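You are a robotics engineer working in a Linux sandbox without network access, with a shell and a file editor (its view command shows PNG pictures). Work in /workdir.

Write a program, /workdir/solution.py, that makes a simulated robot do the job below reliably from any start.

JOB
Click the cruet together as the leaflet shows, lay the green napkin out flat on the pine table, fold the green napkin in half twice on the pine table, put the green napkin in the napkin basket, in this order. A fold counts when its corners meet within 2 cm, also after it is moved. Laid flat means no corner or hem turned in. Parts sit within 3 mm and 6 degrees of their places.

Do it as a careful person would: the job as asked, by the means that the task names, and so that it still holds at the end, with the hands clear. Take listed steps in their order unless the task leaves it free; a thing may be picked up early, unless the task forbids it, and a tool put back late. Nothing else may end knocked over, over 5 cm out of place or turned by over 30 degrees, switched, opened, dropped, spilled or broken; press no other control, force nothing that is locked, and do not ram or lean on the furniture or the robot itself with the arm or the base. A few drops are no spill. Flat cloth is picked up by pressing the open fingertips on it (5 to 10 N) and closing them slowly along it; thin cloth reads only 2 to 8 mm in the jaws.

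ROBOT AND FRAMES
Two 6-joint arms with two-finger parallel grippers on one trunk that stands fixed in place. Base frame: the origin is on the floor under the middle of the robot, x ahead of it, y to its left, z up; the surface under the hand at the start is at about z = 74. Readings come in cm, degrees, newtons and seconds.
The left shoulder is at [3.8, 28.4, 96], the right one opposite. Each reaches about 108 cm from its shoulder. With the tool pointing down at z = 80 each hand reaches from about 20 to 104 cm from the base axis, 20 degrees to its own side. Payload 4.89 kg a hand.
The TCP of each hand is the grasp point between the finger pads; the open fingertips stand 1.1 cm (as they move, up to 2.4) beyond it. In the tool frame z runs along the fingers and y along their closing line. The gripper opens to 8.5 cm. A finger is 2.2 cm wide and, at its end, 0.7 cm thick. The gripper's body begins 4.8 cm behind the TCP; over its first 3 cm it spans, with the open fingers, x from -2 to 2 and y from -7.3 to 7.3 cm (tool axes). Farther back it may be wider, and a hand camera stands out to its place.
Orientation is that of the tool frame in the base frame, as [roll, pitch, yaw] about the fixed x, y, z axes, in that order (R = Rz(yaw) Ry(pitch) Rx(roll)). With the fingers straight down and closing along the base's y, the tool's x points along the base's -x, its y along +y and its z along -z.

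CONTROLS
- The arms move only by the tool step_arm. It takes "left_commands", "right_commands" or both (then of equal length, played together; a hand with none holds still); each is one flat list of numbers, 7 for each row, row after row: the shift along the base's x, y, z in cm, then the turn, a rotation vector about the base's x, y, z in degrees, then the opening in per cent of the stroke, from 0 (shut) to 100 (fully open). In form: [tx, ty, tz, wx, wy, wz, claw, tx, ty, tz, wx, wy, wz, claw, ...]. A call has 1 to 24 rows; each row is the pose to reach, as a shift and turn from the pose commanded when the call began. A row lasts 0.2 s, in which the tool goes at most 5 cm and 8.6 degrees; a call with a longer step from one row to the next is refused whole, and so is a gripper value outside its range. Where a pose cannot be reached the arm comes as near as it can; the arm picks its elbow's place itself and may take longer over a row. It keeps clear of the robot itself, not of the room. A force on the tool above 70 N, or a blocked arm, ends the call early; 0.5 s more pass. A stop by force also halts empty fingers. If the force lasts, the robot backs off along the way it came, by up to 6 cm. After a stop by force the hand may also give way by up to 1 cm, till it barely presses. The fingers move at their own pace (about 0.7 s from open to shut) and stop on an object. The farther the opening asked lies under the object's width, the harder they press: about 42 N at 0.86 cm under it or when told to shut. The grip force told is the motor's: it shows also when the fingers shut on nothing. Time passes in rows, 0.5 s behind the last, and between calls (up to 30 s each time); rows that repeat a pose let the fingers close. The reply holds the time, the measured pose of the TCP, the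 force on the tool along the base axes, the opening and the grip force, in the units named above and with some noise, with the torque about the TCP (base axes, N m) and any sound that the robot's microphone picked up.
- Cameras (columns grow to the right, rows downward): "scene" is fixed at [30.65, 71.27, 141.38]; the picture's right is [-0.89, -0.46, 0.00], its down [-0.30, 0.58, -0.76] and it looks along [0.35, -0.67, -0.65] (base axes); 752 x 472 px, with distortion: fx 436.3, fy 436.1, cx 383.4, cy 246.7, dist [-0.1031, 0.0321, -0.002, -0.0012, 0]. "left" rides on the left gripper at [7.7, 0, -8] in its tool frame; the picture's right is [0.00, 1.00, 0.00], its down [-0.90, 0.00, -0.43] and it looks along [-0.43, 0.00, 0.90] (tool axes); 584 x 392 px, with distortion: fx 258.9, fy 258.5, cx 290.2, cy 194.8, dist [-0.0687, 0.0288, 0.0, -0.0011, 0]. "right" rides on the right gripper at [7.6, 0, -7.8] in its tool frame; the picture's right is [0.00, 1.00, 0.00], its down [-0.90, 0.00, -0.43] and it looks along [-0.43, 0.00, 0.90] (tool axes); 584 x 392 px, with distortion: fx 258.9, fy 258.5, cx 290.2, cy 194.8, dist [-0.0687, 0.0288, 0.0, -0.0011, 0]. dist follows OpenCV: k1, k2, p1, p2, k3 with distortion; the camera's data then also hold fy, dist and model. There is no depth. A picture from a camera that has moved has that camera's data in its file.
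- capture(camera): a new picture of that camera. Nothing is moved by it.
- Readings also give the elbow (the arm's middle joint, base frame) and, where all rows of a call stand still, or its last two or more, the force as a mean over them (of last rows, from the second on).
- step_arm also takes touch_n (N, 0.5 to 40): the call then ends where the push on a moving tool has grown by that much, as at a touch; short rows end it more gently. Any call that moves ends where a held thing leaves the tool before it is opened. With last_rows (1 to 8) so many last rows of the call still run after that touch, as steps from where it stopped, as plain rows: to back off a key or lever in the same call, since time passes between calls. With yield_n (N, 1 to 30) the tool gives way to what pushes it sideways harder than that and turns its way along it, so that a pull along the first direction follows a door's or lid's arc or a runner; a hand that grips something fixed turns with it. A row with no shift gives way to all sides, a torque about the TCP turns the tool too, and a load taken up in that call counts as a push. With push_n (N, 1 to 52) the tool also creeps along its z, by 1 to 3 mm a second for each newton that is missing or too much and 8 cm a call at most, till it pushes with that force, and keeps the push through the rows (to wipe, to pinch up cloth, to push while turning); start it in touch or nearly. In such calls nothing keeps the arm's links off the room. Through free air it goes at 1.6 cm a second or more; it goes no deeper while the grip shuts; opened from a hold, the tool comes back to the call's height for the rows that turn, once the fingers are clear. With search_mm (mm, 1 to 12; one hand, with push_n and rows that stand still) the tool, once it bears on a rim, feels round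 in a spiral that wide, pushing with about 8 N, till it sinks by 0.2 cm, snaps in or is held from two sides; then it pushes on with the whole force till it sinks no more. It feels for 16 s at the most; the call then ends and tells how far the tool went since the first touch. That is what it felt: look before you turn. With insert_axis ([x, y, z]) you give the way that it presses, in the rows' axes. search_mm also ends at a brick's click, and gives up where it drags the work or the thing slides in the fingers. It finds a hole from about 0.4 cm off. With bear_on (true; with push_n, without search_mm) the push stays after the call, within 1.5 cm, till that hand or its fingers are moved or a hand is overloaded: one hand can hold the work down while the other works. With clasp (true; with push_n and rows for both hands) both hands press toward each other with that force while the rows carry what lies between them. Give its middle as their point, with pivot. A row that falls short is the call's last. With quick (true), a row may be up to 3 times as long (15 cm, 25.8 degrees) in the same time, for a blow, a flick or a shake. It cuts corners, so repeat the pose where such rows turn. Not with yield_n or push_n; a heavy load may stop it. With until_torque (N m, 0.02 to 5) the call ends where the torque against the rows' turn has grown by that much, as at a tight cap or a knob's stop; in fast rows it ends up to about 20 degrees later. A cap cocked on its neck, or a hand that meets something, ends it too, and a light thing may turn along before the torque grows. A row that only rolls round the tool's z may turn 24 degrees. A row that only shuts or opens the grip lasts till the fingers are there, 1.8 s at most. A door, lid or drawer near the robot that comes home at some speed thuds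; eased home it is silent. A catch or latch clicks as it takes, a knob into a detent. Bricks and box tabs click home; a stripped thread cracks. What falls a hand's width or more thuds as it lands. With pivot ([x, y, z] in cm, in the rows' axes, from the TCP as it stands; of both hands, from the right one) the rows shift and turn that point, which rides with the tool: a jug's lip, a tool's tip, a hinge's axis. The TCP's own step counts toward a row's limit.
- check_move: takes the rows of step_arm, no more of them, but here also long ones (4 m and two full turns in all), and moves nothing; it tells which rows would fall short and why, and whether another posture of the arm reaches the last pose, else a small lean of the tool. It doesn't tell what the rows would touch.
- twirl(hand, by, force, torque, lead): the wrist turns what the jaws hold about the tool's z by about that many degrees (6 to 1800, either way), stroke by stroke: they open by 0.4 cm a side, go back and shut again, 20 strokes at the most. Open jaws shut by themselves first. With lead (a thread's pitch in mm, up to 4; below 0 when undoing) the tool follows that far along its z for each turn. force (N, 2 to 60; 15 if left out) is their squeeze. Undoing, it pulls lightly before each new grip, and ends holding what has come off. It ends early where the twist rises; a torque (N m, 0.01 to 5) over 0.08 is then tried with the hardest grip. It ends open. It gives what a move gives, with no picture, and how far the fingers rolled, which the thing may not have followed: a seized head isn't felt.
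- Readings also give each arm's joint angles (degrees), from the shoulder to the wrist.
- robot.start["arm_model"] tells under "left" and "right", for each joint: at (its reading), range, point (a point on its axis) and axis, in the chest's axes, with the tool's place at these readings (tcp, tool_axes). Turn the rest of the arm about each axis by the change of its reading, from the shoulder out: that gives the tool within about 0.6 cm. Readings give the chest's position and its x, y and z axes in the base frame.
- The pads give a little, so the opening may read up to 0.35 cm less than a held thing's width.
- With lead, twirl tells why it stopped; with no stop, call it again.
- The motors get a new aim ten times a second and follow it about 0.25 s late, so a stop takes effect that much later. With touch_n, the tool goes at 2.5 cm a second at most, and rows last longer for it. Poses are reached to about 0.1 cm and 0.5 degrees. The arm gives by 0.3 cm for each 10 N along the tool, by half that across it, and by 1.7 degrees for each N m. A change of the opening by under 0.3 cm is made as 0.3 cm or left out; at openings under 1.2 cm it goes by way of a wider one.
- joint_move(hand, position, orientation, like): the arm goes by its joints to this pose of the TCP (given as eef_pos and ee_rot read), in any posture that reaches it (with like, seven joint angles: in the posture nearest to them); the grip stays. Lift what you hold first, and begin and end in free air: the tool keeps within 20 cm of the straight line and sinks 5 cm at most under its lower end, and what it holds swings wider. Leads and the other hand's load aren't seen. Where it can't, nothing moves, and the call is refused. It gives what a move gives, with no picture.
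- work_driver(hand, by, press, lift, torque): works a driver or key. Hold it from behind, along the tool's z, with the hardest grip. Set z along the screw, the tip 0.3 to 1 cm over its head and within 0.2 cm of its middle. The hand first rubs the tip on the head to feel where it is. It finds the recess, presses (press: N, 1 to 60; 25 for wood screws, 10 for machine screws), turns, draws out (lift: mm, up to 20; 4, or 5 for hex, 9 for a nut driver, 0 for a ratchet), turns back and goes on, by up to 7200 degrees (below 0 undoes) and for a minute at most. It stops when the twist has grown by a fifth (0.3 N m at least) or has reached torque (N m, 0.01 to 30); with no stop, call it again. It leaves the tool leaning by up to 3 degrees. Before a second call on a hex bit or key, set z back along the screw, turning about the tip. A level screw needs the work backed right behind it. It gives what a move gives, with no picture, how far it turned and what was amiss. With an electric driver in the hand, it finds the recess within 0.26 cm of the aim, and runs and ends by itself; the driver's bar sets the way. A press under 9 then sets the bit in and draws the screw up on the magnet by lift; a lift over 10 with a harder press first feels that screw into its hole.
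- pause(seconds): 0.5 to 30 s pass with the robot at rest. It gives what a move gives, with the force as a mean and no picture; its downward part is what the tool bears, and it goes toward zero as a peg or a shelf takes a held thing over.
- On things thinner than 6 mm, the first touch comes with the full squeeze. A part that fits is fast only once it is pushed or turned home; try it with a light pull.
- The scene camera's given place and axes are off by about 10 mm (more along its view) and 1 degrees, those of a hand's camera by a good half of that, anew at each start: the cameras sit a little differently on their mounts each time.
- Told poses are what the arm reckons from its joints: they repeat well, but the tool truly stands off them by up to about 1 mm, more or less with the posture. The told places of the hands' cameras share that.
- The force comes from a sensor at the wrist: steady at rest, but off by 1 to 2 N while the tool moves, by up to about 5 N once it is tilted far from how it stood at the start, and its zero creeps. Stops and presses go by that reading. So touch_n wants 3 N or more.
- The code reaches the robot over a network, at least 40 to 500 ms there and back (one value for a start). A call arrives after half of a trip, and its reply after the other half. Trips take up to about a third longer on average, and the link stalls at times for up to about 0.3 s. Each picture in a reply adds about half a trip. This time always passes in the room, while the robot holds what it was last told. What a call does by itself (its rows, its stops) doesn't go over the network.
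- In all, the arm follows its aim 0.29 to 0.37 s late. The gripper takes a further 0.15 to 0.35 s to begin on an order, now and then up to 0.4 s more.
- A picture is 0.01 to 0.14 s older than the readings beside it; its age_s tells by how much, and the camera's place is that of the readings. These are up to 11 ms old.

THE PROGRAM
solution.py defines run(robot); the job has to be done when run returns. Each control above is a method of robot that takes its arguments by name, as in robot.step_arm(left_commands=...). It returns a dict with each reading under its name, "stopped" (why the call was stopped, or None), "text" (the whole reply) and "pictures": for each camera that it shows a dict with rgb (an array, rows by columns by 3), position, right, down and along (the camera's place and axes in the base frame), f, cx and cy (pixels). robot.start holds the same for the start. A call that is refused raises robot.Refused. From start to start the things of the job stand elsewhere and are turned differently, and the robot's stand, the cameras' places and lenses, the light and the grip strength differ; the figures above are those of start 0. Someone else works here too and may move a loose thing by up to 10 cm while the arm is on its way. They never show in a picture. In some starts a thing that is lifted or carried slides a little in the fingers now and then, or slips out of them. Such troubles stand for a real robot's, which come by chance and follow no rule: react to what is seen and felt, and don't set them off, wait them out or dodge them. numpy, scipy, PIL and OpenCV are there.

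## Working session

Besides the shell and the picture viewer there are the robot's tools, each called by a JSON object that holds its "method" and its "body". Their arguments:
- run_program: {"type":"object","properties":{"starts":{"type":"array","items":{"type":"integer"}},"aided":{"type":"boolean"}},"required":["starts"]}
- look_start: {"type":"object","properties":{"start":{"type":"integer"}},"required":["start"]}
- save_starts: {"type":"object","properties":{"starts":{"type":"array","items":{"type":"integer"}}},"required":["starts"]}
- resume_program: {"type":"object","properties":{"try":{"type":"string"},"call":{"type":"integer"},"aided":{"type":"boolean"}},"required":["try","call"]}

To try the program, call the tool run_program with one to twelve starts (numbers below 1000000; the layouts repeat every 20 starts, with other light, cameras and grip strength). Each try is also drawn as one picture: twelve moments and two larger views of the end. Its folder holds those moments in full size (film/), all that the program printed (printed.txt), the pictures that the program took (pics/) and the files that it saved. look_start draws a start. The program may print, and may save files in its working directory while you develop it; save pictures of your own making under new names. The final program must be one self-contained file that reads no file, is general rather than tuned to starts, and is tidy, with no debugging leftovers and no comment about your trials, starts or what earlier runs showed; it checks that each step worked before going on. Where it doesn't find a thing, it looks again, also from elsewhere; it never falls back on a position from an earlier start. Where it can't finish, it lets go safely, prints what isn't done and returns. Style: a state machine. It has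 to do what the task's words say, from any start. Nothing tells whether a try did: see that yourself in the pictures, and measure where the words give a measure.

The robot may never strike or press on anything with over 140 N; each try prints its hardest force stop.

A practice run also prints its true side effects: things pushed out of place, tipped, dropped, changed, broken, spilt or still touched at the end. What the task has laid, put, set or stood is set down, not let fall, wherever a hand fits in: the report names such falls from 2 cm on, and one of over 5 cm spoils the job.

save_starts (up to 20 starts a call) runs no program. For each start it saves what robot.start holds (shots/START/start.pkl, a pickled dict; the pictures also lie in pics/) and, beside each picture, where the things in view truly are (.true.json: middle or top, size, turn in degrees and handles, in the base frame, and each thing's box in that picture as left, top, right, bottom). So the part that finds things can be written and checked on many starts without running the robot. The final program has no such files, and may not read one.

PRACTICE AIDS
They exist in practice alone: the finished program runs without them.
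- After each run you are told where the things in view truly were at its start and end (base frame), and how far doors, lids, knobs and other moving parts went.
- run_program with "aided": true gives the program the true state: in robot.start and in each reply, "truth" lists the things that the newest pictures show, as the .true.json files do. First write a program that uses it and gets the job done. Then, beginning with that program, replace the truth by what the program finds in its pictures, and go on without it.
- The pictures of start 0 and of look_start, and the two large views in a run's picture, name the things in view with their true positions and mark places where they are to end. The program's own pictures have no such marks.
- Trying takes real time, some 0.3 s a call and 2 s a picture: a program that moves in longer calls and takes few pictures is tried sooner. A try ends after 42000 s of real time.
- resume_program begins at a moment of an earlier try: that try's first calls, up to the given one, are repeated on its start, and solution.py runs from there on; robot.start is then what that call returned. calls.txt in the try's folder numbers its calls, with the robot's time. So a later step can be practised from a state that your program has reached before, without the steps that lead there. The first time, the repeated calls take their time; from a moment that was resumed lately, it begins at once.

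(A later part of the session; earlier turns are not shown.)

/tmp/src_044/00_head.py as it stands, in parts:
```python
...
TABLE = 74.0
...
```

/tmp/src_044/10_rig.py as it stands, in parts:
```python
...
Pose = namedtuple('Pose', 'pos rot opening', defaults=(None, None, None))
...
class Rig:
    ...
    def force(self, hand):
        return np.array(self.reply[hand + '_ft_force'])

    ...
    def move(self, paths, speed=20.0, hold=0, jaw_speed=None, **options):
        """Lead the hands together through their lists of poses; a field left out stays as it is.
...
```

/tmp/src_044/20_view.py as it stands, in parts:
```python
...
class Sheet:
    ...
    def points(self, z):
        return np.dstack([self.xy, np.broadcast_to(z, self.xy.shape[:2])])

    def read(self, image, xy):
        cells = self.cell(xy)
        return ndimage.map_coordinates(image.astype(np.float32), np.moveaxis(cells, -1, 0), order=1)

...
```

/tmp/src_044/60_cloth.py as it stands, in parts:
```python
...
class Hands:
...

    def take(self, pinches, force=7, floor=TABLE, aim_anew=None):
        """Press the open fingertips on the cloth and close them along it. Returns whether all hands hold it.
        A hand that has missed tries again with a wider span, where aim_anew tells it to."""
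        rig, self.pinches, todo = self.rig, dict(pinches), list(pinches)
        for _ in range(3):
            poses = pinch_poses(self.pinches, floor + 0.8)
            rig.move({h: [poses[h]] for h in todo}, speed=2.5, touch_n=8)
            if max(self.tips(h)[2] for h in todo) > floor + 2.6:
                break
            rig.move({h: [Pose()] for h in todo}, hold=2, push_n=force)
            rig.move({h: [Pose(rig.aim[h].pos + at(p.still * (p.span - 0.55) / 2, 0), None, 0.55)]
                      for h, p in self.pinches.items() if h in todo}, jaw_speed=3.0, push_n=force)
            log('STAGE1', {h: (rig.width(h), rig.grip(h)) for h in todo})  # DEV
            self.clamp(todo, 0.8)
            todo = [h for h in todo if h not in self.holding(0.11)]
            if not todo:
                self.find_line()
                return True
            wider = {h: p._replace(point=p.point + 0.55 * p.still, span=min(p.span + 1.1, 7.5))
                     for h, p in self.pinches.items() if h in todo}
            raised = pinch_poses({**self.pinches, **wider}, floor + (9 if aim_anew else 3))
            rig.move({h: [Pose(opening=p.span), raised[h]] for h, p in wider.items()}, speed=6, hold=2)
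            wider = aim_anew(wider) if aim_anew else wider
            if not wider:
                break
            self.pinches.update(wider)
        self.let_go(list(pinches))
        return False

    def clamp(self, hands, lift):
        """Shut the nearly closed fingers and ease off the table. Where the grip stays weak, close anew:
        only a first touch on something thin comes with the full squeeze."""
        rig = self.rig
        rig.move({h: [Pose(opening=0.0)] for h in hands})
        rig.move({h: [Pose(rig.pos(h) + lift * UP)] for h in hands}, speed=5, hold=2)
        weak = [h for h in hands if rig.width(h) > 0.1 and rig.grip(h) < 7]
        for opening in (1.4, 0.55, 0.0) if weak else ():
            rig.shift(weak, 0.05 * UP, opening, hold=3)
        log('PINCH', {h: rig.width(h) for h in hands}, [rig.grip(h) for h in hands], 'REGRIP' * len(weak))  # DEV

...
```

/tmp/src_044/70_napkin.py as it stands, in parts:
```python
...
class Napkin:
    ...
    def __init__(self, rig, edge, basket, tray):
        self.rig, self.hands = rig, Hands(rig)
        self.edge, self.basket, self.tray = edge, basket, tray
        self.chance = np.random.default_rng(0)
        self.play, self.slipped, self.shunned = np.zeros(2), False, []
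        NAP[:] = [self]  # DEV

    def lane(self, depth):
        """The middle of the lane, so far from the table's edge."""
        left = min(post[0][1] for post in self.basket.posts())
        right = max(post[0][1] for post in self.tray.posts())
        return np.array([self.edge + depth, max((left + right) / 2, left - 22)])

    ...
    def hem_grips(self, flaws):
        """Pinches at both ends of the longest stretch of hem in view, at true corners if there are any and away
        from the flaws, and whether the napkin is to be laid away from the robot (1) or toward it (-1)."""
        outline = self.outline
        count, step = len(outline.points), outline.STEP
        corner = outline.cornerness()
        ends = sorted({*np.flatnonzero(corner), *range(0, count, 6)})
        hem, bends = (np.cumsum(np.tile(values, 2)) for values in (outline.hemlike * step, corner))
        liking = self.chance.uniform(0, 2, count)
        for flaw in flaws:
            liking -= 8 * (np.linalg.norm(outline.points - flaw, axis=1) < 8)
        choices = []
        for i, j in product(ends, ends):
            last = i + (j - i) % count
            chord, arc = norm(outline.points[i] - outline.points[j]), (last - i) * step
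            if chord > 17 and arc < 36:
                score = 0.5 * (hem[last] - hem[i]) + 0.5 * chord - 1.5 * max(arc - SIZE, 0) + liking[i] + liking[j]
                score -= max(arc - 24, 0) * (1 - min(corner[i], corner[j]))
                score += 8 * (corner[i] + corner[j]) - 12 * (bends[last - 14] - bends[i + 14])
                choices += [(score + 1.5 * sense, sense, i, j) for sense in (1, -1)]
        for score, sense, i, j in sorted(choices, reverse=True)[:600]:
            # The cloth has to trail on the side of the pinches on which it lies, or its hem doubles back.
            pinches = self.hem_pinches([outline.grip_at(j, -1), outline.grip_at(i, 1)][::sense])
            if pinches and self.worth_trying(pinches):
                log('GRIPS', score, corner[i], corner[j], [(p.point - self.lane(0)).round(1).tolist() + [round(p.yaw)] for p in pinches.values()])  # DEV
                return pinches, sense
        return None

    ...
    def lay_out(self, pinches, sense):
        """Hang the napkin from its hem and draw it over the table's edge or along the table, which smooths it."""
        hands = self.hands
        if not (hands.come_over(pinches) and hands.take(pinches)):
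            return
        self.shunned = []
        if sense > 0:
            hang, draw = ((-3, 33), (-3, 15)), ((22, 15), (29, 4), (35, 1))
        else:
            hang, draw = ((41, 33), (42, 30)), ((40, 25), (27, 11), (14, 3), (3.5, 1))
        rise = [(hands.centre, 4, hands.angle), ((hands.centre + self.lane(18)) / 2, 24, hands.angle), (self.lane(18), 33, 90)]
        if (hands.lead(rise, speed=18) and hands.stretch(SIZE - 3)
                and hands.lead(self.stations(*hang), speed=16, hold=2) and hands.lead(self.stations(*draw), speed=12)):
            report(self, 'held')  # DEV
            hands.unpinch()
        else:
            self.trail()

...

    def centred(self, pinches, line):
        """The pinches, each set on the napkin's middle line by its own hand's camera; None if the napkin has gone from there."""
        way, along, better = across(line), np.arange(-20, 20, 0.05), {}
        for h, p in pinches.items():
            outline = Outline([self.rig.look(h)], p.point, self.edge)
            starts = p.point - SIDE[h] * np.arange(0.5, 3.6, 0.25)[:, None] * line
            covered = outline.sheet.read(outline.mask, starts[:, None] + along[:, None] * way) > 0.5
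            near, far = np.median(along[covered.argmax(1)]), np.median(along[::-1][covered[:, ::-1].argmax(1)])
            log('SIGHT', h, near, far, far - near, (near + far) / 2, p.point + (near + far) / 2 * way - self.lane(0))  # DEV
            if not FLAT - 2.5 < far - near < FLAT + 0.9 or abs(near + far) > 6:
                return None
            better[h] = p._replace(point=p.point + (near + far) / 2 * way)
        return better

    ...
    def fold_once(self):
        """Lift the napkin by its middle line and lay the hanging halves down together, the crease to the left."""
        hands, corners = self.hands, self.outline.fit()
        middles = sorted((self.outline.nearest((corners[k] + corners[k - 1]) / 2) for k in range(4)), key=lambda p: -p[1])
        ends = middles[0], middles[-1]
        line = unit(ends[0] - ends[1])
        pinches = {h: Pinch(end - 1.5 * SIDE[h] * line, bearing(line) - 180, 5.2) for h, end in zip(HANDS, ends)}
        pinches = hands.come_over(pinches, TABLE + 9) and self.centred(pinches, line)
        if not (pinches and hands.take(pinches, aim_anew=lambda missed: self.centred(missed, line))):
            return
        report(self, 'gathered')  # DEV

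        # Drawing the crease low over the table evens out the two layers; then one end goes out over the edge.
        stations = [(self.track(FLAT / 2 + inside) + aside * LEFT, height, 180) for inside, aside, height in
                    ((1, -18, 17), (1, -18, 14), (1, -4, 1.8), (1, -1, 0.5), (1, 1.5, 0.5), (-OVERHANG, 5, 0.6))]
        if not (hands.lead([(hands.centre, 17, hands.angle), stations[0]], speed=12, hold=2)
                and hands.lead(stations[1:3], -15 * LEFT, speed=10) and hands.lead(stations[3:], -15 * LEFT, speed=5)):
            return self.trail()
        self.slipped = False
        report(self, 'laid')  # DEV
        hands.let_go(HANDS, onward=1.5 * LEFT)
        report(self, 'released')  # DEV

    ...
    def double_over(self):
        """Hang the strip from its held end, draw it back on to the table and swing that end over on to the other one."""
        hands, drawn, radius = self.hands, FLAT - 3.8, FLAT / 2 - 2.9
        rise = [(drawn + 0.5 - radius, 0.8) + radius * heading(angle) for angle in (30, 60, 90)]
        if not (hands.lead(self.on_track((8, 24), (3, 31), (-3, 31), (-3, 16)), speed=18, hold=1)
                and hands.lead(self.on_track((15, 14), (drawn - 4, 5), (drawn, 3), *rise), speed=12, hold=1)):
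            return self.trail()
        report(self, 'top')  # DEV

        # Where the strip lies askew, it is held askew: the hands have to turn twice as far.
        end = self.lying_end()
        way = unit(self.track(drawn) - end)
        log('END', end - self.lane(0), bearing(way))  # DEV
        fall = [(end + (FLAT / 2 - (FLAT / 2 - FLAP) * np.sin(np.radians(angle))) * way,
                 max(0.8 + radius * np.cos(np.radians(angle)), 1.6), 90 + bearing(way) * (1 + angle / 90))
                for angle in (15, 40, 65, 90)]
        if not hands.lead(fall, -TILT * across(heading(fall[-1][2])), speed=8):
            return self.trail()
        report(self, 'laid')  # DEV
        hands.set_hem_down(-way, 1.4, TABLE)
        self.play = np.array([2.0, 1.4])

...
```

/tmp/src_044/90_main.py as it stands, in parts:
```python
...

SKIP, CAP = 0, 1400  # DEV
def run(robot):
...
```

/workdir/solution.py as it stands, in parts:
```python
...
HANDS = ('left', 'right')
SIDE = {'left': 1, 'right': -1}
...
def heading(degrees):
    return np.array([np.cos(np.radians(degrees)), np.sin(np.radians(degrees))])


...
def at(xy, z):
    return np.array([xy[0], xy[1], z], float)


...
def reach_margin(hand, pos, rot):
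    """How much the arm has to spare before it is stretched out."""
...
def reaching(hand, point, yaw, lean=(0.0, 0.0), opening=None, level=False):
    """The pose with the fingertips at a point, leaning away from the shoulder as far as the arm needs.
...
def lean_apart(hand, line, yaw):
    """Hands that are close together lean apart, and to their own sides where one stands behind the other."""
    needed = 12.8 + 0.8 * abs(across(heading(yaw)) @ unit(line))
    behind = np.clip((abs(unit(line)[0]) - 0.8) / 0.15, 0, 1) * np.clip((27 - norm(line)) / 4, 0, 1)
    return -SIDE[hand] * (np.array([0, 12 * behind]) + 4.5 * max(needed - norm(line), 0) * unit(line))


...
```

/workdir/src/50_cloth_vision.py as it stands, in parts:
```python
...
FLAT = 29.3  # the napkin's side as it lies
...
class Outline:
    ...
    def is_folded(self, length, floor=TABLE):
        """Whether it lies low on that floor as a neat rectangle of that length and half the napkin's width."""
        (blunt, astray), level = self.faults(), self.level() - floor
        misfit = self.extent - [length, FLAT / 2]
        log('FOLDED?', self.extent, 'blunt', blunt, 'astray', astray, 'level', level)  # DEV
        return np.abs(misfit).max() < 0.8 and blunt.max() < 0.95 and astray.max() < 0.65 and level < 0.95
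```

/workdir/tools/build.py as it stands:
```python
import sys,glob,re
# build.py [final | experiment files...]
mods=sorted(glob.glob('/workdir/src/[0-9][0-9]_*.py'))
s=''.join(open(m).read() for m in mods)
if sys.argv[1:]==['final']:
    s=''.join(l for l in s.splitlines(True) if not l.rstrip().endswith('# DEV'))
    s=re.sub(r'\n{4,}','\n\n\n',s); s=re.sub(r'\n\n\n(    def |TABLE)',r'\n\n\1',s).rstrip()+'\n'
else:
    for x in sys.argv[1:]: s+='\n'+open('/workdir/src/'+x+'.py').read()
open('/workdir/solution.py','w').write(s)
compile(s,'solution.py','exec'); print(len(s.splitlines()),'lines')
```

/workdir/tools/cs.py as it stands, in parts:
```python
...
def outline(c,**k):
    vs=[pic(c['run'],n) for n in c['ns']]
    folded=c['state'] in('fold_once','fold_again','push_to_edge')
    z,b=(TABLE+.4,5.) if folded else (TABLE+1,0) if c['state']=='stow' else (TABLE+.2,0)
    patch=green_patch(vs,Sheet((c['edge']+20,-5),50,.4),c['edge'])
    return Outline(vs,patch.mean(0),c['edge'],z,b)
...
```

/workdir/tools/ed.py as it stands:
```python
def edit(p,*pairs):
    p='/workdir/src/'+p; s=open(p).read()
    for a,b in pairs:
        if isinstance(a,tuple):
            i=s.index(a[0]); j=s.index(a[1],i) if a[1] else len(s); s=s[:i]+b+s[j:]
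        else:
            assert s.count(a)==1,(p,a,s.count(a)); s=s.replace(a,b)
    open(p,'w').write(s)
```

```bash
cd /workdir && cat > /tmp/e45.py <<'EOF'
exec(open('/workdir/tools/ed.py').read())
edit('50_cloth_vision.py',
("""        return np.abs(misfit).max() < 0.8 and blunt.max() < 0.95 and astray.max() < 0.65 and level < 0.95""",
"""        rounded = 1.6 if length > FLAT / 2 else 1.1  # the corners of two layers droop at the table's edge
        return -1.3 < misfit.min() and misfit.max() < 0.8 and blunt.max() < rounded and astray.max() < 0.65 and level < 0.95"""))
edit('60_cloth.py',
("""    def take(self, pinches, force=7, floor=TABLE, aim_anew=None):
        \"\"\"Press the open fingertips on the cloth and close them along it. Returns whether all hands hold it.
        A hand that has missed tries again with a wider span, where aim_anew tells it to.\"\"\"
        rig, self.pinches, todo = self.rig, dict(pinches), list(pinches)
        for _ in range(3):
""","""    def take(self, pinches, force=7.0, floor=TABLE, aim_anew=None):
        \"\"\"Press the open fingertips on the cloth and close them along it. Returns whether all hands hold it.
        A hand that has missed tries again, harder and with a wider span, where aim_anew tells it to.\"\"\"
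        rig, self.pinches, todo = self.rig, dict(pinches), list(pinches)
        for push in np.linspace(force, 9.5, 3).tolist():
"""),
("""            rig.move({h: [Pose()] for h in todo}, hold=2, push_n=force)
""","""            self.bear_down(todo, push)
"""),
("jaw_speed=3.0, push_n=force)","jaw_speed=3.0, push_n=push)"),
("""    def clamp(self, hands, lift):""",
"""    def bear_down(self, hands, force):
        for _ in range(3):
            self.rig.move({h: [Pose()] for h in hands}, hold=3, push_n=force)
            if min(self.rig.force(h)[2] for h in hands) > force / 2:
                break

    def clamp(self, hands, lift):"""))
edit('70_napkin.py',
("self.play, self.slipped, self.shunned = np.zeros(2), False, []","self.play, self.slipped, self.shunned, self.unturned = np.zeros(2), False, [], 0"),
("""        from the flaws, and whether the napkin is to be laid away from the robot (1) or toward it (-1).\"\"\"""",
"""        from the flaws, and whether the napkin is to be laid away from the robot (1) or toward it (-1).
        The more often it has been laid without being turned, the more a hem at its side is preferred.\"\"\""""),
("        liking = self.chance.uniform(0, 2, count)\n","        liking = self.chance.uniform(0, 2, count) - 3 * (outline.points[:, 0] < 35)\n"),
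("""                choices += [(score + 1.5""","""                score -= 5 * self.unturned * (abs(outline.points[i, 1] - outline.points[j, 1]) > 0.8 * chord)
                choices += [(score + 1.5"""),
("""        self.shunned = []
        if sense > 0:""","""        self.shunned, self.unturned = [], (self.unturned + 1) * (abs(hands.angle - 90) < 37)
        if sense > 0:"""),
("((40, 25), (27, 11), (14, 3), (3.5, 1))","((40, 25), (27, 11), (14, 3), (max(3.5, 39 - self.edge), 1))"),
("""        rise = [(hands.centre, 4, hands.angle), ((hands.centre + self.lane(18)) / 2, 24, hands.angle), (self.lane(18), 33, 90)]""",
"""        between = (hands.centre + self.lane(18)) / 2
        rise = [(hands.centre, 4, hands.angle), (between, 31, hands.angle), (self.lane(18), 33, 90)]"""),
("abs(near + far) > 6:","abs(near + far) / 2 > 0.8:"),
("hands.take(pinches, aim_anew=","hands.take(pinches, 8.5, aim_anew="),
("np.array([2.0, 1.4])","np.array([2.0, 1.8])"),
)
EOF
python3 /tmp/e45.py && grep -n "self.trail()" src/70_napkin.py; grep -n "angle" src/60_cloth.py | sed -n 1,12p; cat tools/lays.py
```

```text
132:            self.trail()
163:            self.trail()
202:            return self.trail()
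262:            return self.trail()
273:            return self.trail()
292:            return self.trail()
297:            return self.trail()
304:            return self.trail()
150:        pinches = {h: Pinch(self.centre + SIDE[h] * self.half * heading(self.angle), self.angle + self.turns[h], 0.0) for h in HANDS}
181:        self.angle = wrap(bearing(line) - 90) + 90 if self.half else yaw_of(self.rig.aim[self.hands[0]].rot)
182:        self.turns = {h: wrap(yaw_of(self.rig.aim[h].rot) - self.angle + 90) - 90 for h in self.hands}
188:        for centre, height, angle in stations:
189:            count = 1 + int(abs(angle - self.angle) / 15)
192:                                       ((self.centre, centre), (self.height, height), (self.angle, angle)))
197:            self.centre, self.height, self.angle = np.asarray(centre, float), height, angle
203:        rig, here = self.rig, [(self.centre, self.height, self.angle)]
209:        pull = (rig.force('right') - rig.force('left'))[:2] @ heading(self.angle) / 2
217:        outward = {h: at(SIDE[h] * heading(self.angle), 0) for h in HANDS}
import sys,re,ast,numpy as np
for run in sys.argv[1:]:
    print('==',run); L=open(f'/workdir/runs/{run}/log.txt').read().split('\n'); L=L[next(i for i,l in enumerate(L) if 'begin_napkin' in l):]
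    cur=''
    for l in L:
        if l.startswith('STATE') and l.split()[1] in('lay_out','shake_out','fold_once'):
            print(cur); cur=l.split()[1][:5]+' '+l.split()[3]+' '
        elif l.startswith('GRIPS'): a=l.split(None,4); cur+=f"c{float(a[2]):.1f},{float(a[3]):.1f} "+re.sub(r'[\[ ]','',a[4]).replace('],','|').replace(']','')+' '
        elif l.startswith('PINCH'): cur+='P'+'/'.join(re.findall(r"': ([\d.]+)",l))+' '
        elif l.startswith('STRETCH'): a=l.split(); cur+=f"L{float(a[1]):.0f} "
        elif l.startswith('TRAIL'): cur+='TRAIL'+''.join(h[0] for h in ast.literal_eval(l[6:]))+' '
        elif l.startswith('NAP held'):
            c=np.array(ast.literal_eval(l[l.index('[['):l.index(']]')+2])); cur+='>' if c[:,2][c[:,0]>20].max(initial=0)>c[:,2][c[:,0]<20].max(initial=0) else '<'
        elif l.startswith('NAP seen'): op=l.split('open')[1].split()[0]; d=ast.literal_eval(l.split(' d ')[1].split(' lane')[0]); last=f" open {op} d{d[0]},{d[1]}"
        elif l.startswith('FLAT?'): cur+=last+' a'+l.split()[1]
        elif l.startswith('LYING'):
            v=[np.array(ast.literal_eval(x)) for x in re.findall(r'\[.*?\]',l)]; cur+=f" ly{v[0].min():.2f} bl{v[1].max():.1f}@{v[1].argmax()} as{v[2].max():.1f}"
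        elif l.startswith('#') and ('stopped' in l or 'fell' in l) and 'touch_n' not in l: cur+='!'+l.split()[0]+' '
    print(cur)
```

```bash
cd /workdir && cat > /tmp/e45b.py <<'EOF'
exec(open('/workdir/tools/ed.py').read())
edit('70_napkin.py',
("def centred(self, pinches, line):","def centred(self, pinches, line, slack):"),
("None if the napkin has gone from there.","None if that is over slack away."),
("abs(near + far) / 2 > 0.8:","abs(near + far) / 2 > slack:"),
("and self.centred(pinches, line)","and self.centred(pinches, line, 1.5)"),
("self.centred(missed, line))","self.centred(missed, line, 0.7))"),
)
EOF
python3 /tmp/e45b.py && python3 tools/build.py && cat > /tmp/r.py <<'EOF'
import os; os.chdir('/tmp'); exec(open('/workdir/solution.py').read())
for edge in (31.5,41.5,51.5):
  for laney in (-12,-4):
    for h in (24,31):
      worst=(99,); 
      for side in (-13,13):
        for ang in (0,180):
          for cd in (18,24):
            mid=(np.array([edge+cd,laney+side])+[edge+18,laney])/2
            for hand in HANDS:
              arm=11*heading(ang)
              p=reaching(hand,at(mid+SIDE[hand]*arm,TABLE+h),ang-90,lean_apart(hand,2*arm,ang-90))
              worst=min(worst,(-round(np.degrees(np.arccos(-p.rot[2,2]))),round(reach_margin(hand,p.pos,p.rot),1),hand,side,ang,cd))
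      print(edge,laney,h,worst)
EOF
python3 /tmp/r.py; timeout 550 python3 tools/mock3.py 2>&1 | tail -15
```

```text
1875 lines
31.5 -12 24 (-12, 7.9, 'left', -13, 0, 24)
31.5 -12 31 (-12, 5.0, 'left', -13, 0, 24)
31.5 -4 24 (-12, 12.8, 'left', -13, 0, 24)
31.5 -4 31 (-12, 9.7, 'left', -13, 0, 24)
41.5 -12 24 (-13, 1.7, 'left', -13, 0, 24)
41.5 -12 31 (-18, 2.1, 'left', -13, 0, 24)
41.5 -4 24 (-12, 5.3, 'left', -13, 0, 24)
41.5 -4 31 (-12, 2.5, 'left', -13, 0, 24)
51.5 -12 24 (-27, 1.5, 'left', -13, 0, 24)
51.5 -12 31 (-33, 1.9, 'left', -13, 0, 24)
51.5 -4 24 (-19, 2.1, 'left', -13, 0, 24)
51.5 -4 31 (-23, 1.6, 'left', -13, 0, 24)
51.5 17.5 163 True [1.63 1.5 ] [-0.63  0.05] rest 184 {}
1
31.5 22.5 164 True [1.63 1.5 ] [-0.63  0.05] rest 185 {}
1
46.5 32 164 True [1.63 1.5 ] [-0.63  0.05] rest 186 {}
1
51.5 27.5 164 True [1.63 1.5 ] [-0.63  0.05] rest 186 {}
1
36.5 16.3 163 True [1.63 1.5 ] [-0.63  0.05] rest 182 {}
1
36.5 32.5 164 True [1.63 1.5 ] [-0.63  0.05] rest 186 {}
1
46.5 37.5 164 True [1.63 1.5 ] [-0.63  0.05] rest 188 {}
1
```

```bash
cd /workdir && sed -i 's/SKIP, CAP = 0, 1400/SKIP, CAP = 0, 1500/' src/90_main.py && python3 tools/build.py && rm -rf /tmp/src_045 && cp -r src /tmp/src_045
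```

```text
1875 lines
```

{"method": "run_program", "body": {"starts": [101,102,109,110,114,119,100,107,103,113,116,106], "aided": false}}

```text
start 101: the program ran to its end; ended at 623 s after 331 calls; force stops 0; side effects: none; picture: runs/045_start101/film.png
truly, at the start (base frame, cm): cruet stand middle [63.2, -30.8, 75.5], turned 134.0 degrees; cruet salt pot middle [61.0, -52.3, 76.9], turned -95.0 degrees; cruet pepper pot middle [61.7, -45.5, 76.9], turned -95.0 degrees; pick holder middle [68.5, -52.9, 77.1], turned -95.0 degrees; cruet handle middle [69.1, -46.2, 80.4], turned -95.0 degrees; white cruet top middle [54.2, -44.8, 75.1], turned -95.0 degrees; black cruet top middle [53.6, -51.6, 75.1], turned -95.0 degrees; green napkin middle [62.0, -6.8, 75.6], its own corners [[72.2, -3.8, 75.0], [68.3, -14.8, 74.1], [66.8, -14.6, 77.2], [47.0, -1.1, 74.1]], 38% lying open; pine table top [87.5, -35.5, 74.0], turned -90.0 degrees; linen basket top [60.9, 15.9, 74.5], turned -91.0 degrees; cruet tray middle [61.3, -48.9, 75.7], turned -95.0 degrees; napkin basket middle [60.9, 15.9, 76.0], turned -91.0 degrees
truly, at the end (base frame, cm): cruet stand middle [63.3, -67.2, 75.5], turned 134.0 degrees; cruet salt pot middle [66.8, -68.3, 77.7], turned -135.0 degrees; cruet pepper pot middle [62.5, -63.8, 77.7], turned -105.0 degrees; pick holder middle [60.7, -69.7, 77.9], turned -135.0 degrees; cruet handle middle [63.3, -67.2, 81.2], turned -96.0 degrees; white cruet top middle [66.8, -68.3, 80.0], turned -155.0 degrees; black cruet top middle [62.5, -63.8, 80.0], turned -175.0 degrees; green napkin middle [61.7, 16.6, 74.8], its own corners [[66.8, 8.4, 74.7], [66.3, 8.3, 74.9], [67.1, 8.2, 74.6], [67.1, 8.4, 74.7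]], 26% lying open; pine table top [87.5, -35.5, 74.0], turned -90.0 degrees; linen basket top [60.9, 15.9, 74.5], turned -91.0 degrees; cruet tray middle [61.3, -48.9, 75.7], turned -95.0 degrees
All done.

start 102: the program ran to its end; ended at 653 s after 344 calls; force stops 0; side effects: none; picture: runs/045_start102/film.png
truly, at the start (base frame, cm): cruet stand middle [61.8, -24.5, 75.5], turned -163.0 degrees; cruet salt pot middle [58.5, -47.9, 76.9], turned -90.0 degrees; cruet pepper pot middle [58.5, -41.1, 76.9], turned -90.0 degrees; pick holder middle [66.0, -47.9, 77.1], turned -90.0 degrees; cruet handle middle [66.0, -41.1, 80.4], turned -90.0 degrees; white cruet top middle [51.0, -41.1, 75.1], turned -90.0 degrees; black cruet top middle [51.0, -47.9, 75.1], turned -90.0 degrees; green napkin middle [57.0, -1.8, 75.6], its own corners [[67.2, 1.2, 75.0], [63.3, -9.8, 74.1], [61.8, -9.6, 77.2], [42.0, 3.9, 74.1]], 38% lying open; pine table top [82.5, -30.5, 74.0], turned -90.0 degrees; linen basket top [54.7, 20.9, 74.5], turned -92.0 degrees; napkin basket middle [54.7, 20.9, 76.0], turned -92.0 degrees; cruet tray middle [58.5, -44.5, 75.7], turned -90.0 degrees
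truly, at the end (base frame, cm): cruet stand middle [60.1, -61.9, 75.5], turned -164.0 degrees; cruet salt pot middle [62.6, -59.4, 77.7], turned -51.0 degrees; cruet pepper pot middle [56.7, -61.1, 77.7], turned -91.0 degrees; pick holder middle [61.1, -65.3, 77.9], turned 110.0 degrees; cruet handle middle [60.1, -61.9, 81.2], turned -90.0 degrees; white cruet top middle [62.6, -59.4, 80.0], turned 0.0 degrees; black cruet top middle [56.7, -61.1, 80.0], turned -1.0 degrees; green napkin middle [55.6, 21.4, 74.8], its own corners [[61.1, 13.9, 74.8], [60.7, 13.5, 75.1], [61.7, 13.3, 74.6], [61.6, 13.5, 74.7]], 27% lying open; pine table top [82.5, -30.5, 74.0], turned -90.0 degrees; linen basket top [54.7, 20.9, 74.5], turned -92.0 degrees; cruet tray middle [58.5, -44.5, 75.7], turned -90.0 degrees; napkin basket middle [54.7, 20.9, 76.0], turned -92.0 degrees
All done.

start 109: the program ran to its end; ended at 707 s after 354 calls; force stops 1, the hardest at 77 N; side effects: none; picture: runs/045_start109/film.png
truly, at the start (base frame, cm): cruet stand middle [55.4, -27.5, 75.5], turned -48.0 degrees; cruet salt pot middle [54.4, -53.7, 76.9], turned -82.0 degrees; cruet pepper pot middle [53.4, -47.0, 76.9], turned -82.0 degrees; pick holder middle [61.9, -52.7, 77.1], turned -82.0 degrees; cruet handle middle [60.9, -45.9, 80.4], turned -82.0 degrees; white cruet top middle [46.0, -48.1, 75.1], turned -82.0 degrees; black cruet top middle [47.0, -54.8, 75.1], turned -82.0 degrees; green napkin middle [52.0, -6.8, 75.6], its own corners [[62.2, -3.8, 75.0], [58.3, -14.8, 74.1], [56.8, -14.6, 77.2], [37.0, -1.1, 74.1]], 38% lying open; pine table top [77.5, -35.5, 74.0], turned -90.0 degrees; linen basket top [49.2, 16.3, 74.5], turned -90.0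 degrees; cruet tray middle [53.9, -50.4, 75.7], turned -82.0 degrees; napkin basket middle [49.2, 16.3, 76.0], turned -90.0 degrees
truly, at the end (base frame, cm): cruet stand middle [54.7, -69.6, 75.5], turned -55.0 degrees; cruet salt pot middle [51.4, -68.1, 77.7], turned -55.0 degrees; cruet pepper pot middle [55.0, -73.3, 77.7], turned -93.0 degrees; pick holder middle [57.6, -67.6, 77.9], turned -140.0 degrees; cruet handle middle [54.7, -69.6, 81.2], turned -81.0 degrees; white cruet top middle [51.4, -68.1, 80.0], turned -32.0 degrees; black cruet top middle [55.0, -73.3, 80.0], turned -9.0 degrees; green napkin middle [49.6, 18.3, 74.9], its own corners [[54.8, 9.6, 74.7], [53.0, 10.0, 74.8], [51.8, 9.8, 74.8], [56.5, 10.1, 74.6]], 28% lying open; pine table top [77.5, -35.5, 74.0], turned -90.0 degrees; linen basket top [49.4, 16.7, 74.5], turned -92.0 degrees; cruet tray middle [53.9, -50.4, 75.7], turned -82.0 degrees
All done.

start 110: the program ran to its end; ended at 900 s after 406 calls; force stops 0; side effects: none; picture: runs/045_start110/film.png
truly, at the start (base frame, cm): cruet stand middle [44.6, -28.6, 75.5], turned 63.0 degrees; cruet salt pot middle [45.5, -53.6, 76.9], turned -88.0 degrees; cruet pepper pot middle [45.2, -46.8, 76.9], turned -88.0 degrees; pick holder middle [53.0, -53.3, 77.1], turned -88.0 degrees; cruet handle middle [52.7, -46.5, 80.4], turned -88.0 degrees; white cruet top middle [37.8, -47.1, 75.1], turned -88.0 degrees; black cruet top middle [38.0, -53.9, 75.1], turned -88.0 degrees; green napkin middle [47.0, -6.8, 75.6], its own corners [[57.2, -3.8, 75.0], [53.3, -14.8, 74.1], [51.8, -14.6, 77.2], [32.0, -1.1, 74.1]], 38% lying open; pine table top [72.5, -35.5, 74.0], turned -90.0 degrees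; linen basket top [45.6, 13.7, 74.5], turned -92.0 degrees; cruet tray middle [45.4, -50.2, 75.7], turned -88.0 degrees; napkin basket middle [45.6, 13.7, 76.0], turned -92.0 degrees
truly, at the end (base frame, cm): cruet stand middle [47.3, -68.0, 75.5], turned 63.0 degrees; cruet salt pot middle [47.5, -71.6, 77.7], turned -48.0 degrees; cruet pepper pot middle [50.3, -66.0, 77.7], turned -67.0 degrees; pick holder middle [44.0, -66.3, 77.9], turned 171.0 degrees; cruet handle middle [47.3, -68.0, 81.2], turned -88.0 degrees; white cruet top middle [47.5, -71.6, 80.0], turned -28.0 degrees; black cruet top middle [50.3, -66.0, 80.0], turned -18.0 degrees; green napkin middle [44.5, -9.5, 74.2], its own corners [[59.1, -15.8, 74.7], [30.1, -16.3, 74.0], [29.7, -16.2, 73.0], [59.1, -16.3, 74.1]], 50% lying open; pine table top [72.5, -35.5, 74.0], turned -90.0 degrees; linen basket top [45.6, 13.7, 74.5], turned -92.0 degrees; cruet tray middle [45.4, -50.2, 75.7], turned -88.0 degrees
Stopped: folding the napkin again failed 8 times
Not done: fold it again; put it in the basket

start 114: the program ran to its end; ended at 604 s after 329 calls; force stops 0; side effects: none; picture: runs/045_start114/film.png
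truly, at the start (base frame, cm): cruet stand middle [53.1, -11.8, 75.5], turned -20.0 degrees; cruet salt pot middle [50.9, -38.3, 76.9], turned -93.0 degrees; cruet pepper pot middle [51.3, -31.5, 76.9], turned -93.0 degrees; pick holder middle [58.4, -38.7, 77.1], turned -93.0 degrees; cruet handle middle [58.8, -31.9, 80.4], turned -93.0 degrees; white cruet top middle [43.8, -31.1, 75.1], turned -93.0 degrees; black cruet top middle [43.5, -37.9, 75.1], turned -93.0 degrees; green napkin middle [52.0, 8.2, 75.6], its own corners [[62.2, 11.2, 75.0], [58.3, 0.2, 74.1], [56.8, 0.4, 77.2], [37.0, 13.9, 74.1]], 38% lying open; pine table top [77.5, -20.5, 74.0], turned -90.0 degrees; linen basket top [50.9, 30.5, 74.5], turned -90.0 degrees; cruet tray middle [51.1, -34.9, 75.7], turned -93.0 degrees; napkin basket middle [50.9, 30.5, 76.0], turned -90.0 degrees
truly, at the end (base frame, cm): cruet stand middle [53.1, -53.1, 75.5], turned -19.0 degrees; cruet salt pot middle [49.6, -53.9, 77.7], turned -132.0 degrees; cruet pepper pot middle [55.5, -55.9, 77.7], turned -98.0 degrees; pick holder middle [54.2, -49.8, 77.9], turned -123.0 degrees; cruet handle middle [53.1, -53.1, 81.2], turned -93.0 degrees; white cruet top middle [49.6, -53.9, 80.0], turned -152.0 degrees; black cruet top middle [55.5, -55.9, 80.0], turned -33.0 degrees; green napkin middle [48.0, 30.5, 74.8], its own corners [[53.8, 23.0, 74.9], [55.2, 23.6, 74.6], [55.6, 23.7, 74.6], [53.7, 23.1, 74.8]], 27% lying open; pine table top [77.5, -20.5, 74.0], turned -90.0 degrees; linen basket top [50.9, 30.6, 74.5], turned -90.0 degrees; cruet tray middle [51.1, -34.9, 75.7], turned -93.0 degrees; napkin basket middle [50.9, 30.6, 76.0], turned -90.0 degrees
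All done.

start 119: the program ran to its end; ended at 805 s after 412 calls; force stops 0; side effects: none; picture: runs/045_start119/film.png
truly, at the start (base frame, cm): cruet stand middle [70.8, -18.6, 75.5], turned 46.0 degrees; cruet salt pot middle [68.5, -42.9, 76.9], turned -90.0 degrees; cruet pepper pot middle [68.5, -36.1, 76.9], turned -90.0 degrees; pick holder middle [76.0, -42.9, 77.1], turned -90.0 degrees; cruet handle middle [76.0, -36.1, 80.4], turned -90.0 degrees; white cruet top middle [61.0, -36.1, 75.1], turned -90.0 degrees; black cruet top middle [61.0, -42.9, 75.1], turned -90.0 degrees; green napkin middle [67.0, 3.2, 75.6], its own corners [[77.2, 6.2, 75.0], [73.3, -4.8, 74.1], [71.8, -4.6, 77.2], [52.0, 8.9, 74.1]], 38% lying open; pine table top [92.5, -25.5, 74.0], turned -90.0 degrees; linen basket top [66.7, 27.5, 74.5], turned -90.0 degrees; napkin basket middle [66.7, 27.5, 76.0], turned -90.0 degrees; cruet tray middle [68.5, -39.5, 75.7], turned -90.0 degrees
truly, at the end (base frame, cm): cruet stand middle [70.3, -57.1, 75.5], turned 45.0 degrees; cruet salt pot middle [69.4, -60.7, 77.7], turned -51.0 degrees; cruet pepper pot middle [73.8, -56.2, 77.7], turned -90.0 degrees; pick holder middle [67.7, -54.6, 77.9], turned 140.0 degrees; cruet handle middle [70.3, -57.1, 81.2], turned -90.0 degrees; white cruet top middle [69.4, -60.7, 80.0], turned 0.0 degrees; black cruet top middle [73.8, -56.2, 80.0], turned -98.0 degrees; green napkin middle [68.0, 27.9, 74.8], its own corners [[74.0, 19.9, 74.6], [74.0, 20.0, 74.7], [73.6, 20.2, 74.8], [73.1, 20.2, 74.8]], 27% lying open; pine table top [92.5, -25.5, 74.0], turned -90.0 degrees; linen basket top [66.7, 27.5, 74.5], turned -90.0 degrees; cruet tray middle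 [68.5, -39.5, 75.7], turned -90.0 degrees; napkin basket middle [66.7, 27.5, 76.0], turned -90.0 degrees
All done.

start 100: the program ran to its end; ended at 1604 s after 751 calls; force stops 0; side effects: none; picture: runs/045_start100/film.png
truly, at the start (base frame, cm): cruet stand middle [55.7, -12.3, 75.5], turned -4.0 degrees; cruet salt pot middle [63.7, -38.4, 76.9], turned -92.0 degrees; cruet pepper pot middle [63.9, -31.6, 76.9], turned -92.0 degrees; pick holder middle [71.2, -38.6, 77.1], turned -92.0 degrees; cruet handle middle [71.4, -31.8, 80.4], turned -92.0 degrees; white cruet top middle [56.4, -31.3, 75.1], turned -92.0 degrees; black cruet top middle [56.2, -38.1, 75.1], turned -92.0 degrees; green napkin middle [62.0, 8.2, 75.6], its own corners [[72.2, 11.2, 75.0], [68.3, 0.2, 74.1], [66.8, 0.4, 77.2], [47.0, 13.9, 74.1]], 38% lying open; pine table top [87.5, -20.5, 74.0], turned -90.0 degrees; linen basket top [59.5, 32.1, 74.5], turned -92.0 degrees; napkin basket middle [59.5, 32.1, 76.0], turned -92.0 degrees; cruet tray middle [63.8, -35.0, 75.7], turned -92.0 degrees
truly, at the end (base frame, cm): cruet stand middle [65.8, -53.0, 75.5], turned -4.0 degrees; cruet salt pot middle [62.6, -54.6, 77.7], turned -132.0 degrees; cruet pepper pot middle [68.8, -55.0, 77.7], turned -92.0 degrees; pick holder middle [66.0, -49.5, 77.9], turned -102.0 degrees; cruet handle middle [65.8, -53.0, 81.2], turned -92.0 degrees; white cruet top middle [62.6, -54.6, 80.0], turned -2.0 degrees; black cruet top middle [68.8, -55.0, 80.0], turned -152.0 degrees; green napkin middle [70.7, -0.2, 75.2], its own corners [[59.0, -1.0, 76.2], [79.7, -3.1, 76.1], [65.8, -0.1, 75.7], [64.3, 3.6, 74.1]], 32% lying open; pine table top [87.5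, -20.5, 74.0], turned -90.0 degrees; linen basket top [60.5, 32.2, 74.5], turned -94.0 degrees; napkin basket middle [60.5, 32.2, 76.0], turned -94.0 degrees; cruet tray middle [63.8, -35.0, 75.7], turned -92.0 degrees
Not done: lay the napkin flat; fold it once; fold it again; put it in the basket

start 107: the program ran to its end; ended at 657 s after 368 calls; force stops 0; side effects: none; picture: runs/045_start107/film.png
truly, at the start (base frame, cm): cruet stand middle [52.7, -24.6, 75.5], turned 107.0 degrees; cruet salt pot middle [48.5, -47.9, 76.9], turned -90.0 degrees; cruet pepper pot middle [48.5, -41.1, 76.9], turned -90.0 degrees; pick holder middle [56.0, -47.9, 77.1], turned -90.0 degrees; cruet handle middle [56.0, -41.1, 80.4], turned -90.0 degrees; white cruet top middle [41.0, -41.1, 75.1], turned -90.0 degrees; black cruet top middle [41.0, -47.9, 75.1], turned -90.0 degrees; green napkin middle [47.0, -1.8, 75.6], its own corners [[57.2, 1.2, 75.0], [53.3, -9.8, 74.1], [51.8, -9.6, 77.2], [32.0, 3.9, 74.1]], 38% lying open; pine table top [72.5, -30.5, 74.0], turned -90.0 degrees; linen basket top [45.7, 21.5, 74.5], turned -93.0 degrees; cruet tray middle [48.5, -44.5, 75.7], turned -90.0 degrees; napkin basket middle [45.7, 21.5, 76.0], turned -93.0 degrees
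truly, at the end (base frame, cm): cruet stand middle [50.5, -62.1, 75.5], turned 105.0 degrees; cruet salt pot middle [53.1, -64.7, 77.7], turned -51.0 degrees; cruet pepper pot middle [51.4, -58.7, 77.7], turned -115.0 degrees; pick holder middle [47.0, -63.1, 77.9], turned -170.0 degrees; cruet handle middle [50.5, -62.1, 81.2], turned -90.0 degrees; white cruet top middle [53.1, -64.7, 80.0], turned 0.0 degrees; black cruet top middle [51.4, -58.7, 80.0], turned -51.0 degrees; green napkin middle [46.1, 21.7, 74.8], its own corners [[52.8, 14.4, 74.6], [52.7, 14.4, 74.7], [52.7, 14.4, 74.7], [51.9, 14.3, 74.8]], 26% lying open; pine table top [72.5, -30.5, 74.0], turned -90.0 degrees; linen basket top [45.7, 21.5, 74.5], turned -93.0 degrees; cruet tray middle [48.5, -44.5, 75.7], turned -90.0 degrees; napkin basket middle [45.7, 21.5, 76.0], turned -93.0 degrees
All done.

start 103: the program ran to its end; ended at 721 s after 370 calls; force stops 0; side effects: none; picture: runs/045_start103/film.png
truly, at the start (base frame, cm): cruet stand middle [53.6, -14.8, 75.5], turned 118.0 degrees; cruet salt pot middle [53.5, -38.4, 76.9], turned -83.0 degrees; cruet pepper pot middle [52.6, -31.6, 76.9], turned -83.0 degrees; pick holder middle [60.9, -37.5, 77.1], turned -83.0 degrees; cruet handle middle [60.1, -30.7, 80.4], turned -83.0 degrees; white cruet top middle [45.2, -32.5, 75.1], turned -83.0 degrees; black cruet top middle [46.0, -39.3, 75.1], turned -83.0 degrees; green napkin middle [52.0, 8.2, 75.6], its own corners [[62.2, 11.2, 75.0], [58.3, 0.2, 74.1], [56.8, 0.4, 77.2], [37.0, 13.9, 74.1]], 38% lying open; pine table top [77.5, -20.5, 74.0], turned -90.0 degrees; linen basket top [51.7, 32.5, 74.5], turned -90.0 degrees; napkin basket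 middle [51.7, 32.5, 76.0], turned -90.0 degrees; cruet tray middle [53.1, -35.0, 75.7], turned -83.0 degrees
truly, at the end (base frame, cm): cruet stand middle [67.8, -54.2, 75.5], turned 119.0 degrees; cruet salt pot middle [70.8, -56.1, 77.7], turned -43.0 degrees; cruet pepper pot middle [67.8, -50.7, 77.7], turned -103.0 degrees; pick holder middle [64.6, -56.0, 77.9], turned -153.0 degrees; cruet handle middle [67.8, -54.2, 81.2], turned -83.0 degrees; white cruet top middle [70.8, -56.1, 80.0], turned -4.0 degrees; black cruet top middle [67.8, -50.7, 80.0], turned -43.0 degrees; green napkin middle [51.9, 32.3, 74.8], its own corners [[59.3, 25.6, 74.6], [59.4, 25.6, 74.6], [59.3, 25.9, 74.7], [58.4, 25.9, 74.9]], 26% lying open; pine table top [77.5, -20.5, 74.0], turned -90.0 degrees; linen basket top [51.7, 32.5, 74.5], turned -90.0 degrees; cruet tray middle [53.1, -35.0, 75.7], turned -83.0 degrees; napkin basket middle [51.7, 32.5, 76.0], turned -90.0 degrees
All done.

start 113: the program ran to its end; ended at 739 s after 401 calls; force stops 0; side effects: none; picture: runs/045_start113/film.png
truly, at the start (base frame, cm): cruet stand middle [60.8, -18.3, 75.5], turned 90.0 degrees; cruet salt pot middle [55.4, -42.0, 76.9], turned -94.0 degrees; cruet pepper pot middle [55.9, -35.2, 76.9], turned -94.0 degrees; pick holder middle [62.9, -42.6, 77.1], turned -94.0 degrees; cruet handle middle [63.4, -35.8, 80.4], turned -94.0 degrees; white cruet top middle [48.4, -34.7, 75.1], turned -94.0 degrees; black cruet top middle [47.9, -41.5, 75.1], turned -94.0 degrees; green napkin middle [57.0, 3.2, 75.6], its own corners [[67.2, 6.2, 75.0], [63.3, -4.8, 74.1], [61.8, -4.6, 77.2], [42.0, 8.9, 74.1]], 38% lying open; pine table top [82.5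, -25.5, 74.0], turned -90.0 degrees; linen basket top [56.1, 23.9, 74.5], turned -90.0 degrees; cruet tray middle [55.6, -38.6, 75.7], turned -94.0 degrees; napkin basket middle [56.1, 23.9, 76.0], turned -90.0 degrees
truly, at the end (base frame, cm): cruet stand middle [56.5, -57.3, 75.5], turned 79.0 degrees; cruet salt pot middle [57.7, -60.7, 77.7], turned -141.0 degrees; cruet pepper pot middle [58.8, -54.6, 77.7], turned -156.0 degrees; pick holder middle [52.9, -56.5, 77.9], turned -174.0 degrees; cruet handle middle [56.5, -57.3, 81.2], turned -95.0 degrees; white cruet top middle [57.7, -60.7, 80.0], turned -165.0 degrees; black cruet top middle [58.8, -54.6, 80.0], turned 175.0 degrees; green napkin middle [55.4, 23.8, 74.8], its own corners [[62.8, 17.5, 75.1], [61.8, 17.4, 75.0], [62.0, 17.0, 75.1], [63.0, 17.6, 75.1]], 27% lying open; pine table top [82.5, -25.5, 74.0], turned -90.0 degrees; linen basket top [56.1, 23.9, 74.5], turned -90.0 degrees; cruet tray middle [55.6, -38.6, 75.7], turned -94.0 degrees; napkin basket middle [56.1, 23.9, 76.0], turned -90.0 degrees
All done.

start 116: the program ran to its end; ended at 684 s after 360 calls; force stops 0; side effects: none; picture: runs/045_start116/film.png
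truly, at the start (base frame, cm): cruet stand middle [72.5, -22.0, 75.5], turned 60.0 degrees; cruet salt pot middle [67.0, -48.2, 76.9], turned -81.0 degrees; cruet pepper pot middle [66.0, -41.5, 76.9], turned -81.0 degrees; pick holder middle [74.5, -47.1, 77.1], turned -81.0 degrees; cruet handle middle [73.4, -40.4, 80.4], turned -81.0 degrees; white cruet top middle [58.6, -42.6, 75.1], turned -81.0 degrees; black cruet top middle [59.6, -49.3, 75.1], turned -81.0 degrees; green napkin middle [67.0, -1.8, 75.6], its own corners [[77.2, 1.2, 75.0], [73.3, -9.8, 74.1], [71.8, -9.6, 77.2], [52.0, 3.9, 74.1]], 38% lying open; pine table top [92.5, -30.5, 74.0], turned -90.0 degrees; linen basket top [65.5, 18.8, 74.5], turned -87.0 degrees; cruet tray middle [66.5, -44.8, 75.7], turned -81.0 degrees; napkin basket middle [65.5, 18.8, 76.0], turned -87.0 degrees
truly, at the end (base frame, cm): cruet stand middle [68.4, -64.2, 75.5], turned 53.0 degrees; cruet salt pot middle [68.0, -67.9, 77.7], turned -42.0 degrees; cruet pepper pot middle [71.7, -62.9, 77.7], turned -70.0 degrees; pick holder middle [65.5, -62.1, 77.9], turned 159.0 degrees; cruet handle middle [68.4, -64.2, 81.2], turned -81.0 degrees; white cruet top middle [68.0, -67.9, 80.0], turned -5.0 degrees; black cruet top middle [71.7, -62.9, 80.0], turned -1.0 degrees; green napkin middle [65.5, 18.7, 74.7], its own corners [[73.0, 12.4, 74.6], [73.2, 12.3, 74.7], [73.1, 12.4, 74.8], [71.8, 12.0, 74.8]], 27% lying open; pine table top [92.5, -30.5, 74.0], turned -90.0 degrees; linen basket top [65.5, 18.8, 74.5], turned -87.0 degrees; cruet tray middle [66.5, -44.8, 75.7], turned -81.0 degrees
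All done.

start 106: the program ran to its end; ended at 574 s after 324 calls; force stops 0; side effects: none; picture: runs/045_start106/film.png
truly, at the start (base frame, cm): cruet stand middle [62.5, -19.9, 75.5], turned -32.0 degrees; cruet salt pot middle [56.0, -42.8, 76.9], turned -94.0 degrees; cruet pepper pot middle [56.5, -36.0, 76.9], turned -94.0 degrees; pick holder middle [63.5, -43.3, 77.1], turned -94.0 degrees; cruet handle middle [64.0, -36.5, 80.4], turned -94.0 degrees; white cruet top middle [49.0, -35.5, 75.1], turned -94.0 degrees; black cruet top middle [48.6, -42.3, 75.1], turned -94.0 degrees; green napkin middle [57.0, 3.2, 75.6], its own corners [[67.2, 6.2, 75.0], [63.3, -4.8, 74.1], [61.8, -4.6, 77.2], [42.0, 8.9, 74.1]], 38% lying open; pine table top [82.5, -25.5, 74.0], turned -90.0 degrees; linen basket top [56.3, 27.3, 74.5], turned -90.0 degrees; napkin basket middle [56.3, 27.3, 76.0], turned -90.0 degrees; cruet tray middle [56.3, -39.4, 75.7], turned -94.0 degrees
truly, at the end (base frame, cm): cruet stand middle [58.3, -57.9, 75.5], turned -33.0 degrees; cruet salt pot middle [54.7, -57.8, 77.7], turned -133.0 degrees; cruet pepper pot middle [60.0, -61.2, 77.7], turned -95.0 degrees; pick holder middle [60.2, -54.9, 77.9], turned -135.0 degrees; cruet handle middle [58.3, -57.9, 81.2], turned -94.0 degrees; white cruet top middle [54.7, -57.8, 80.0], turned -154.0 degrees; black cruet top middle [60.0, -61.2, 80.0], turned -174.0 degrees; green napkin middle [57.4, 27.2, 74.8], its own corners [[63.6, 20.9, 75.9], [64.4, 20.4, 74.6], [64.6, 20.5, 74.6], [64.2, 20.6, 74.8]], 26% lying open; pine table top [82.5, -25.5, 74.0], turned -90.0 degrees; linen basket top [56.3, 27.3, 74.5], turned -90.0 degrees; cruet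 tray middle [56.3, -39.4, 75.7], turned -94.0 degrees; napkin basket middle [56.3, 27.3, 76.0], turned -90.0 degrees
All done.
```

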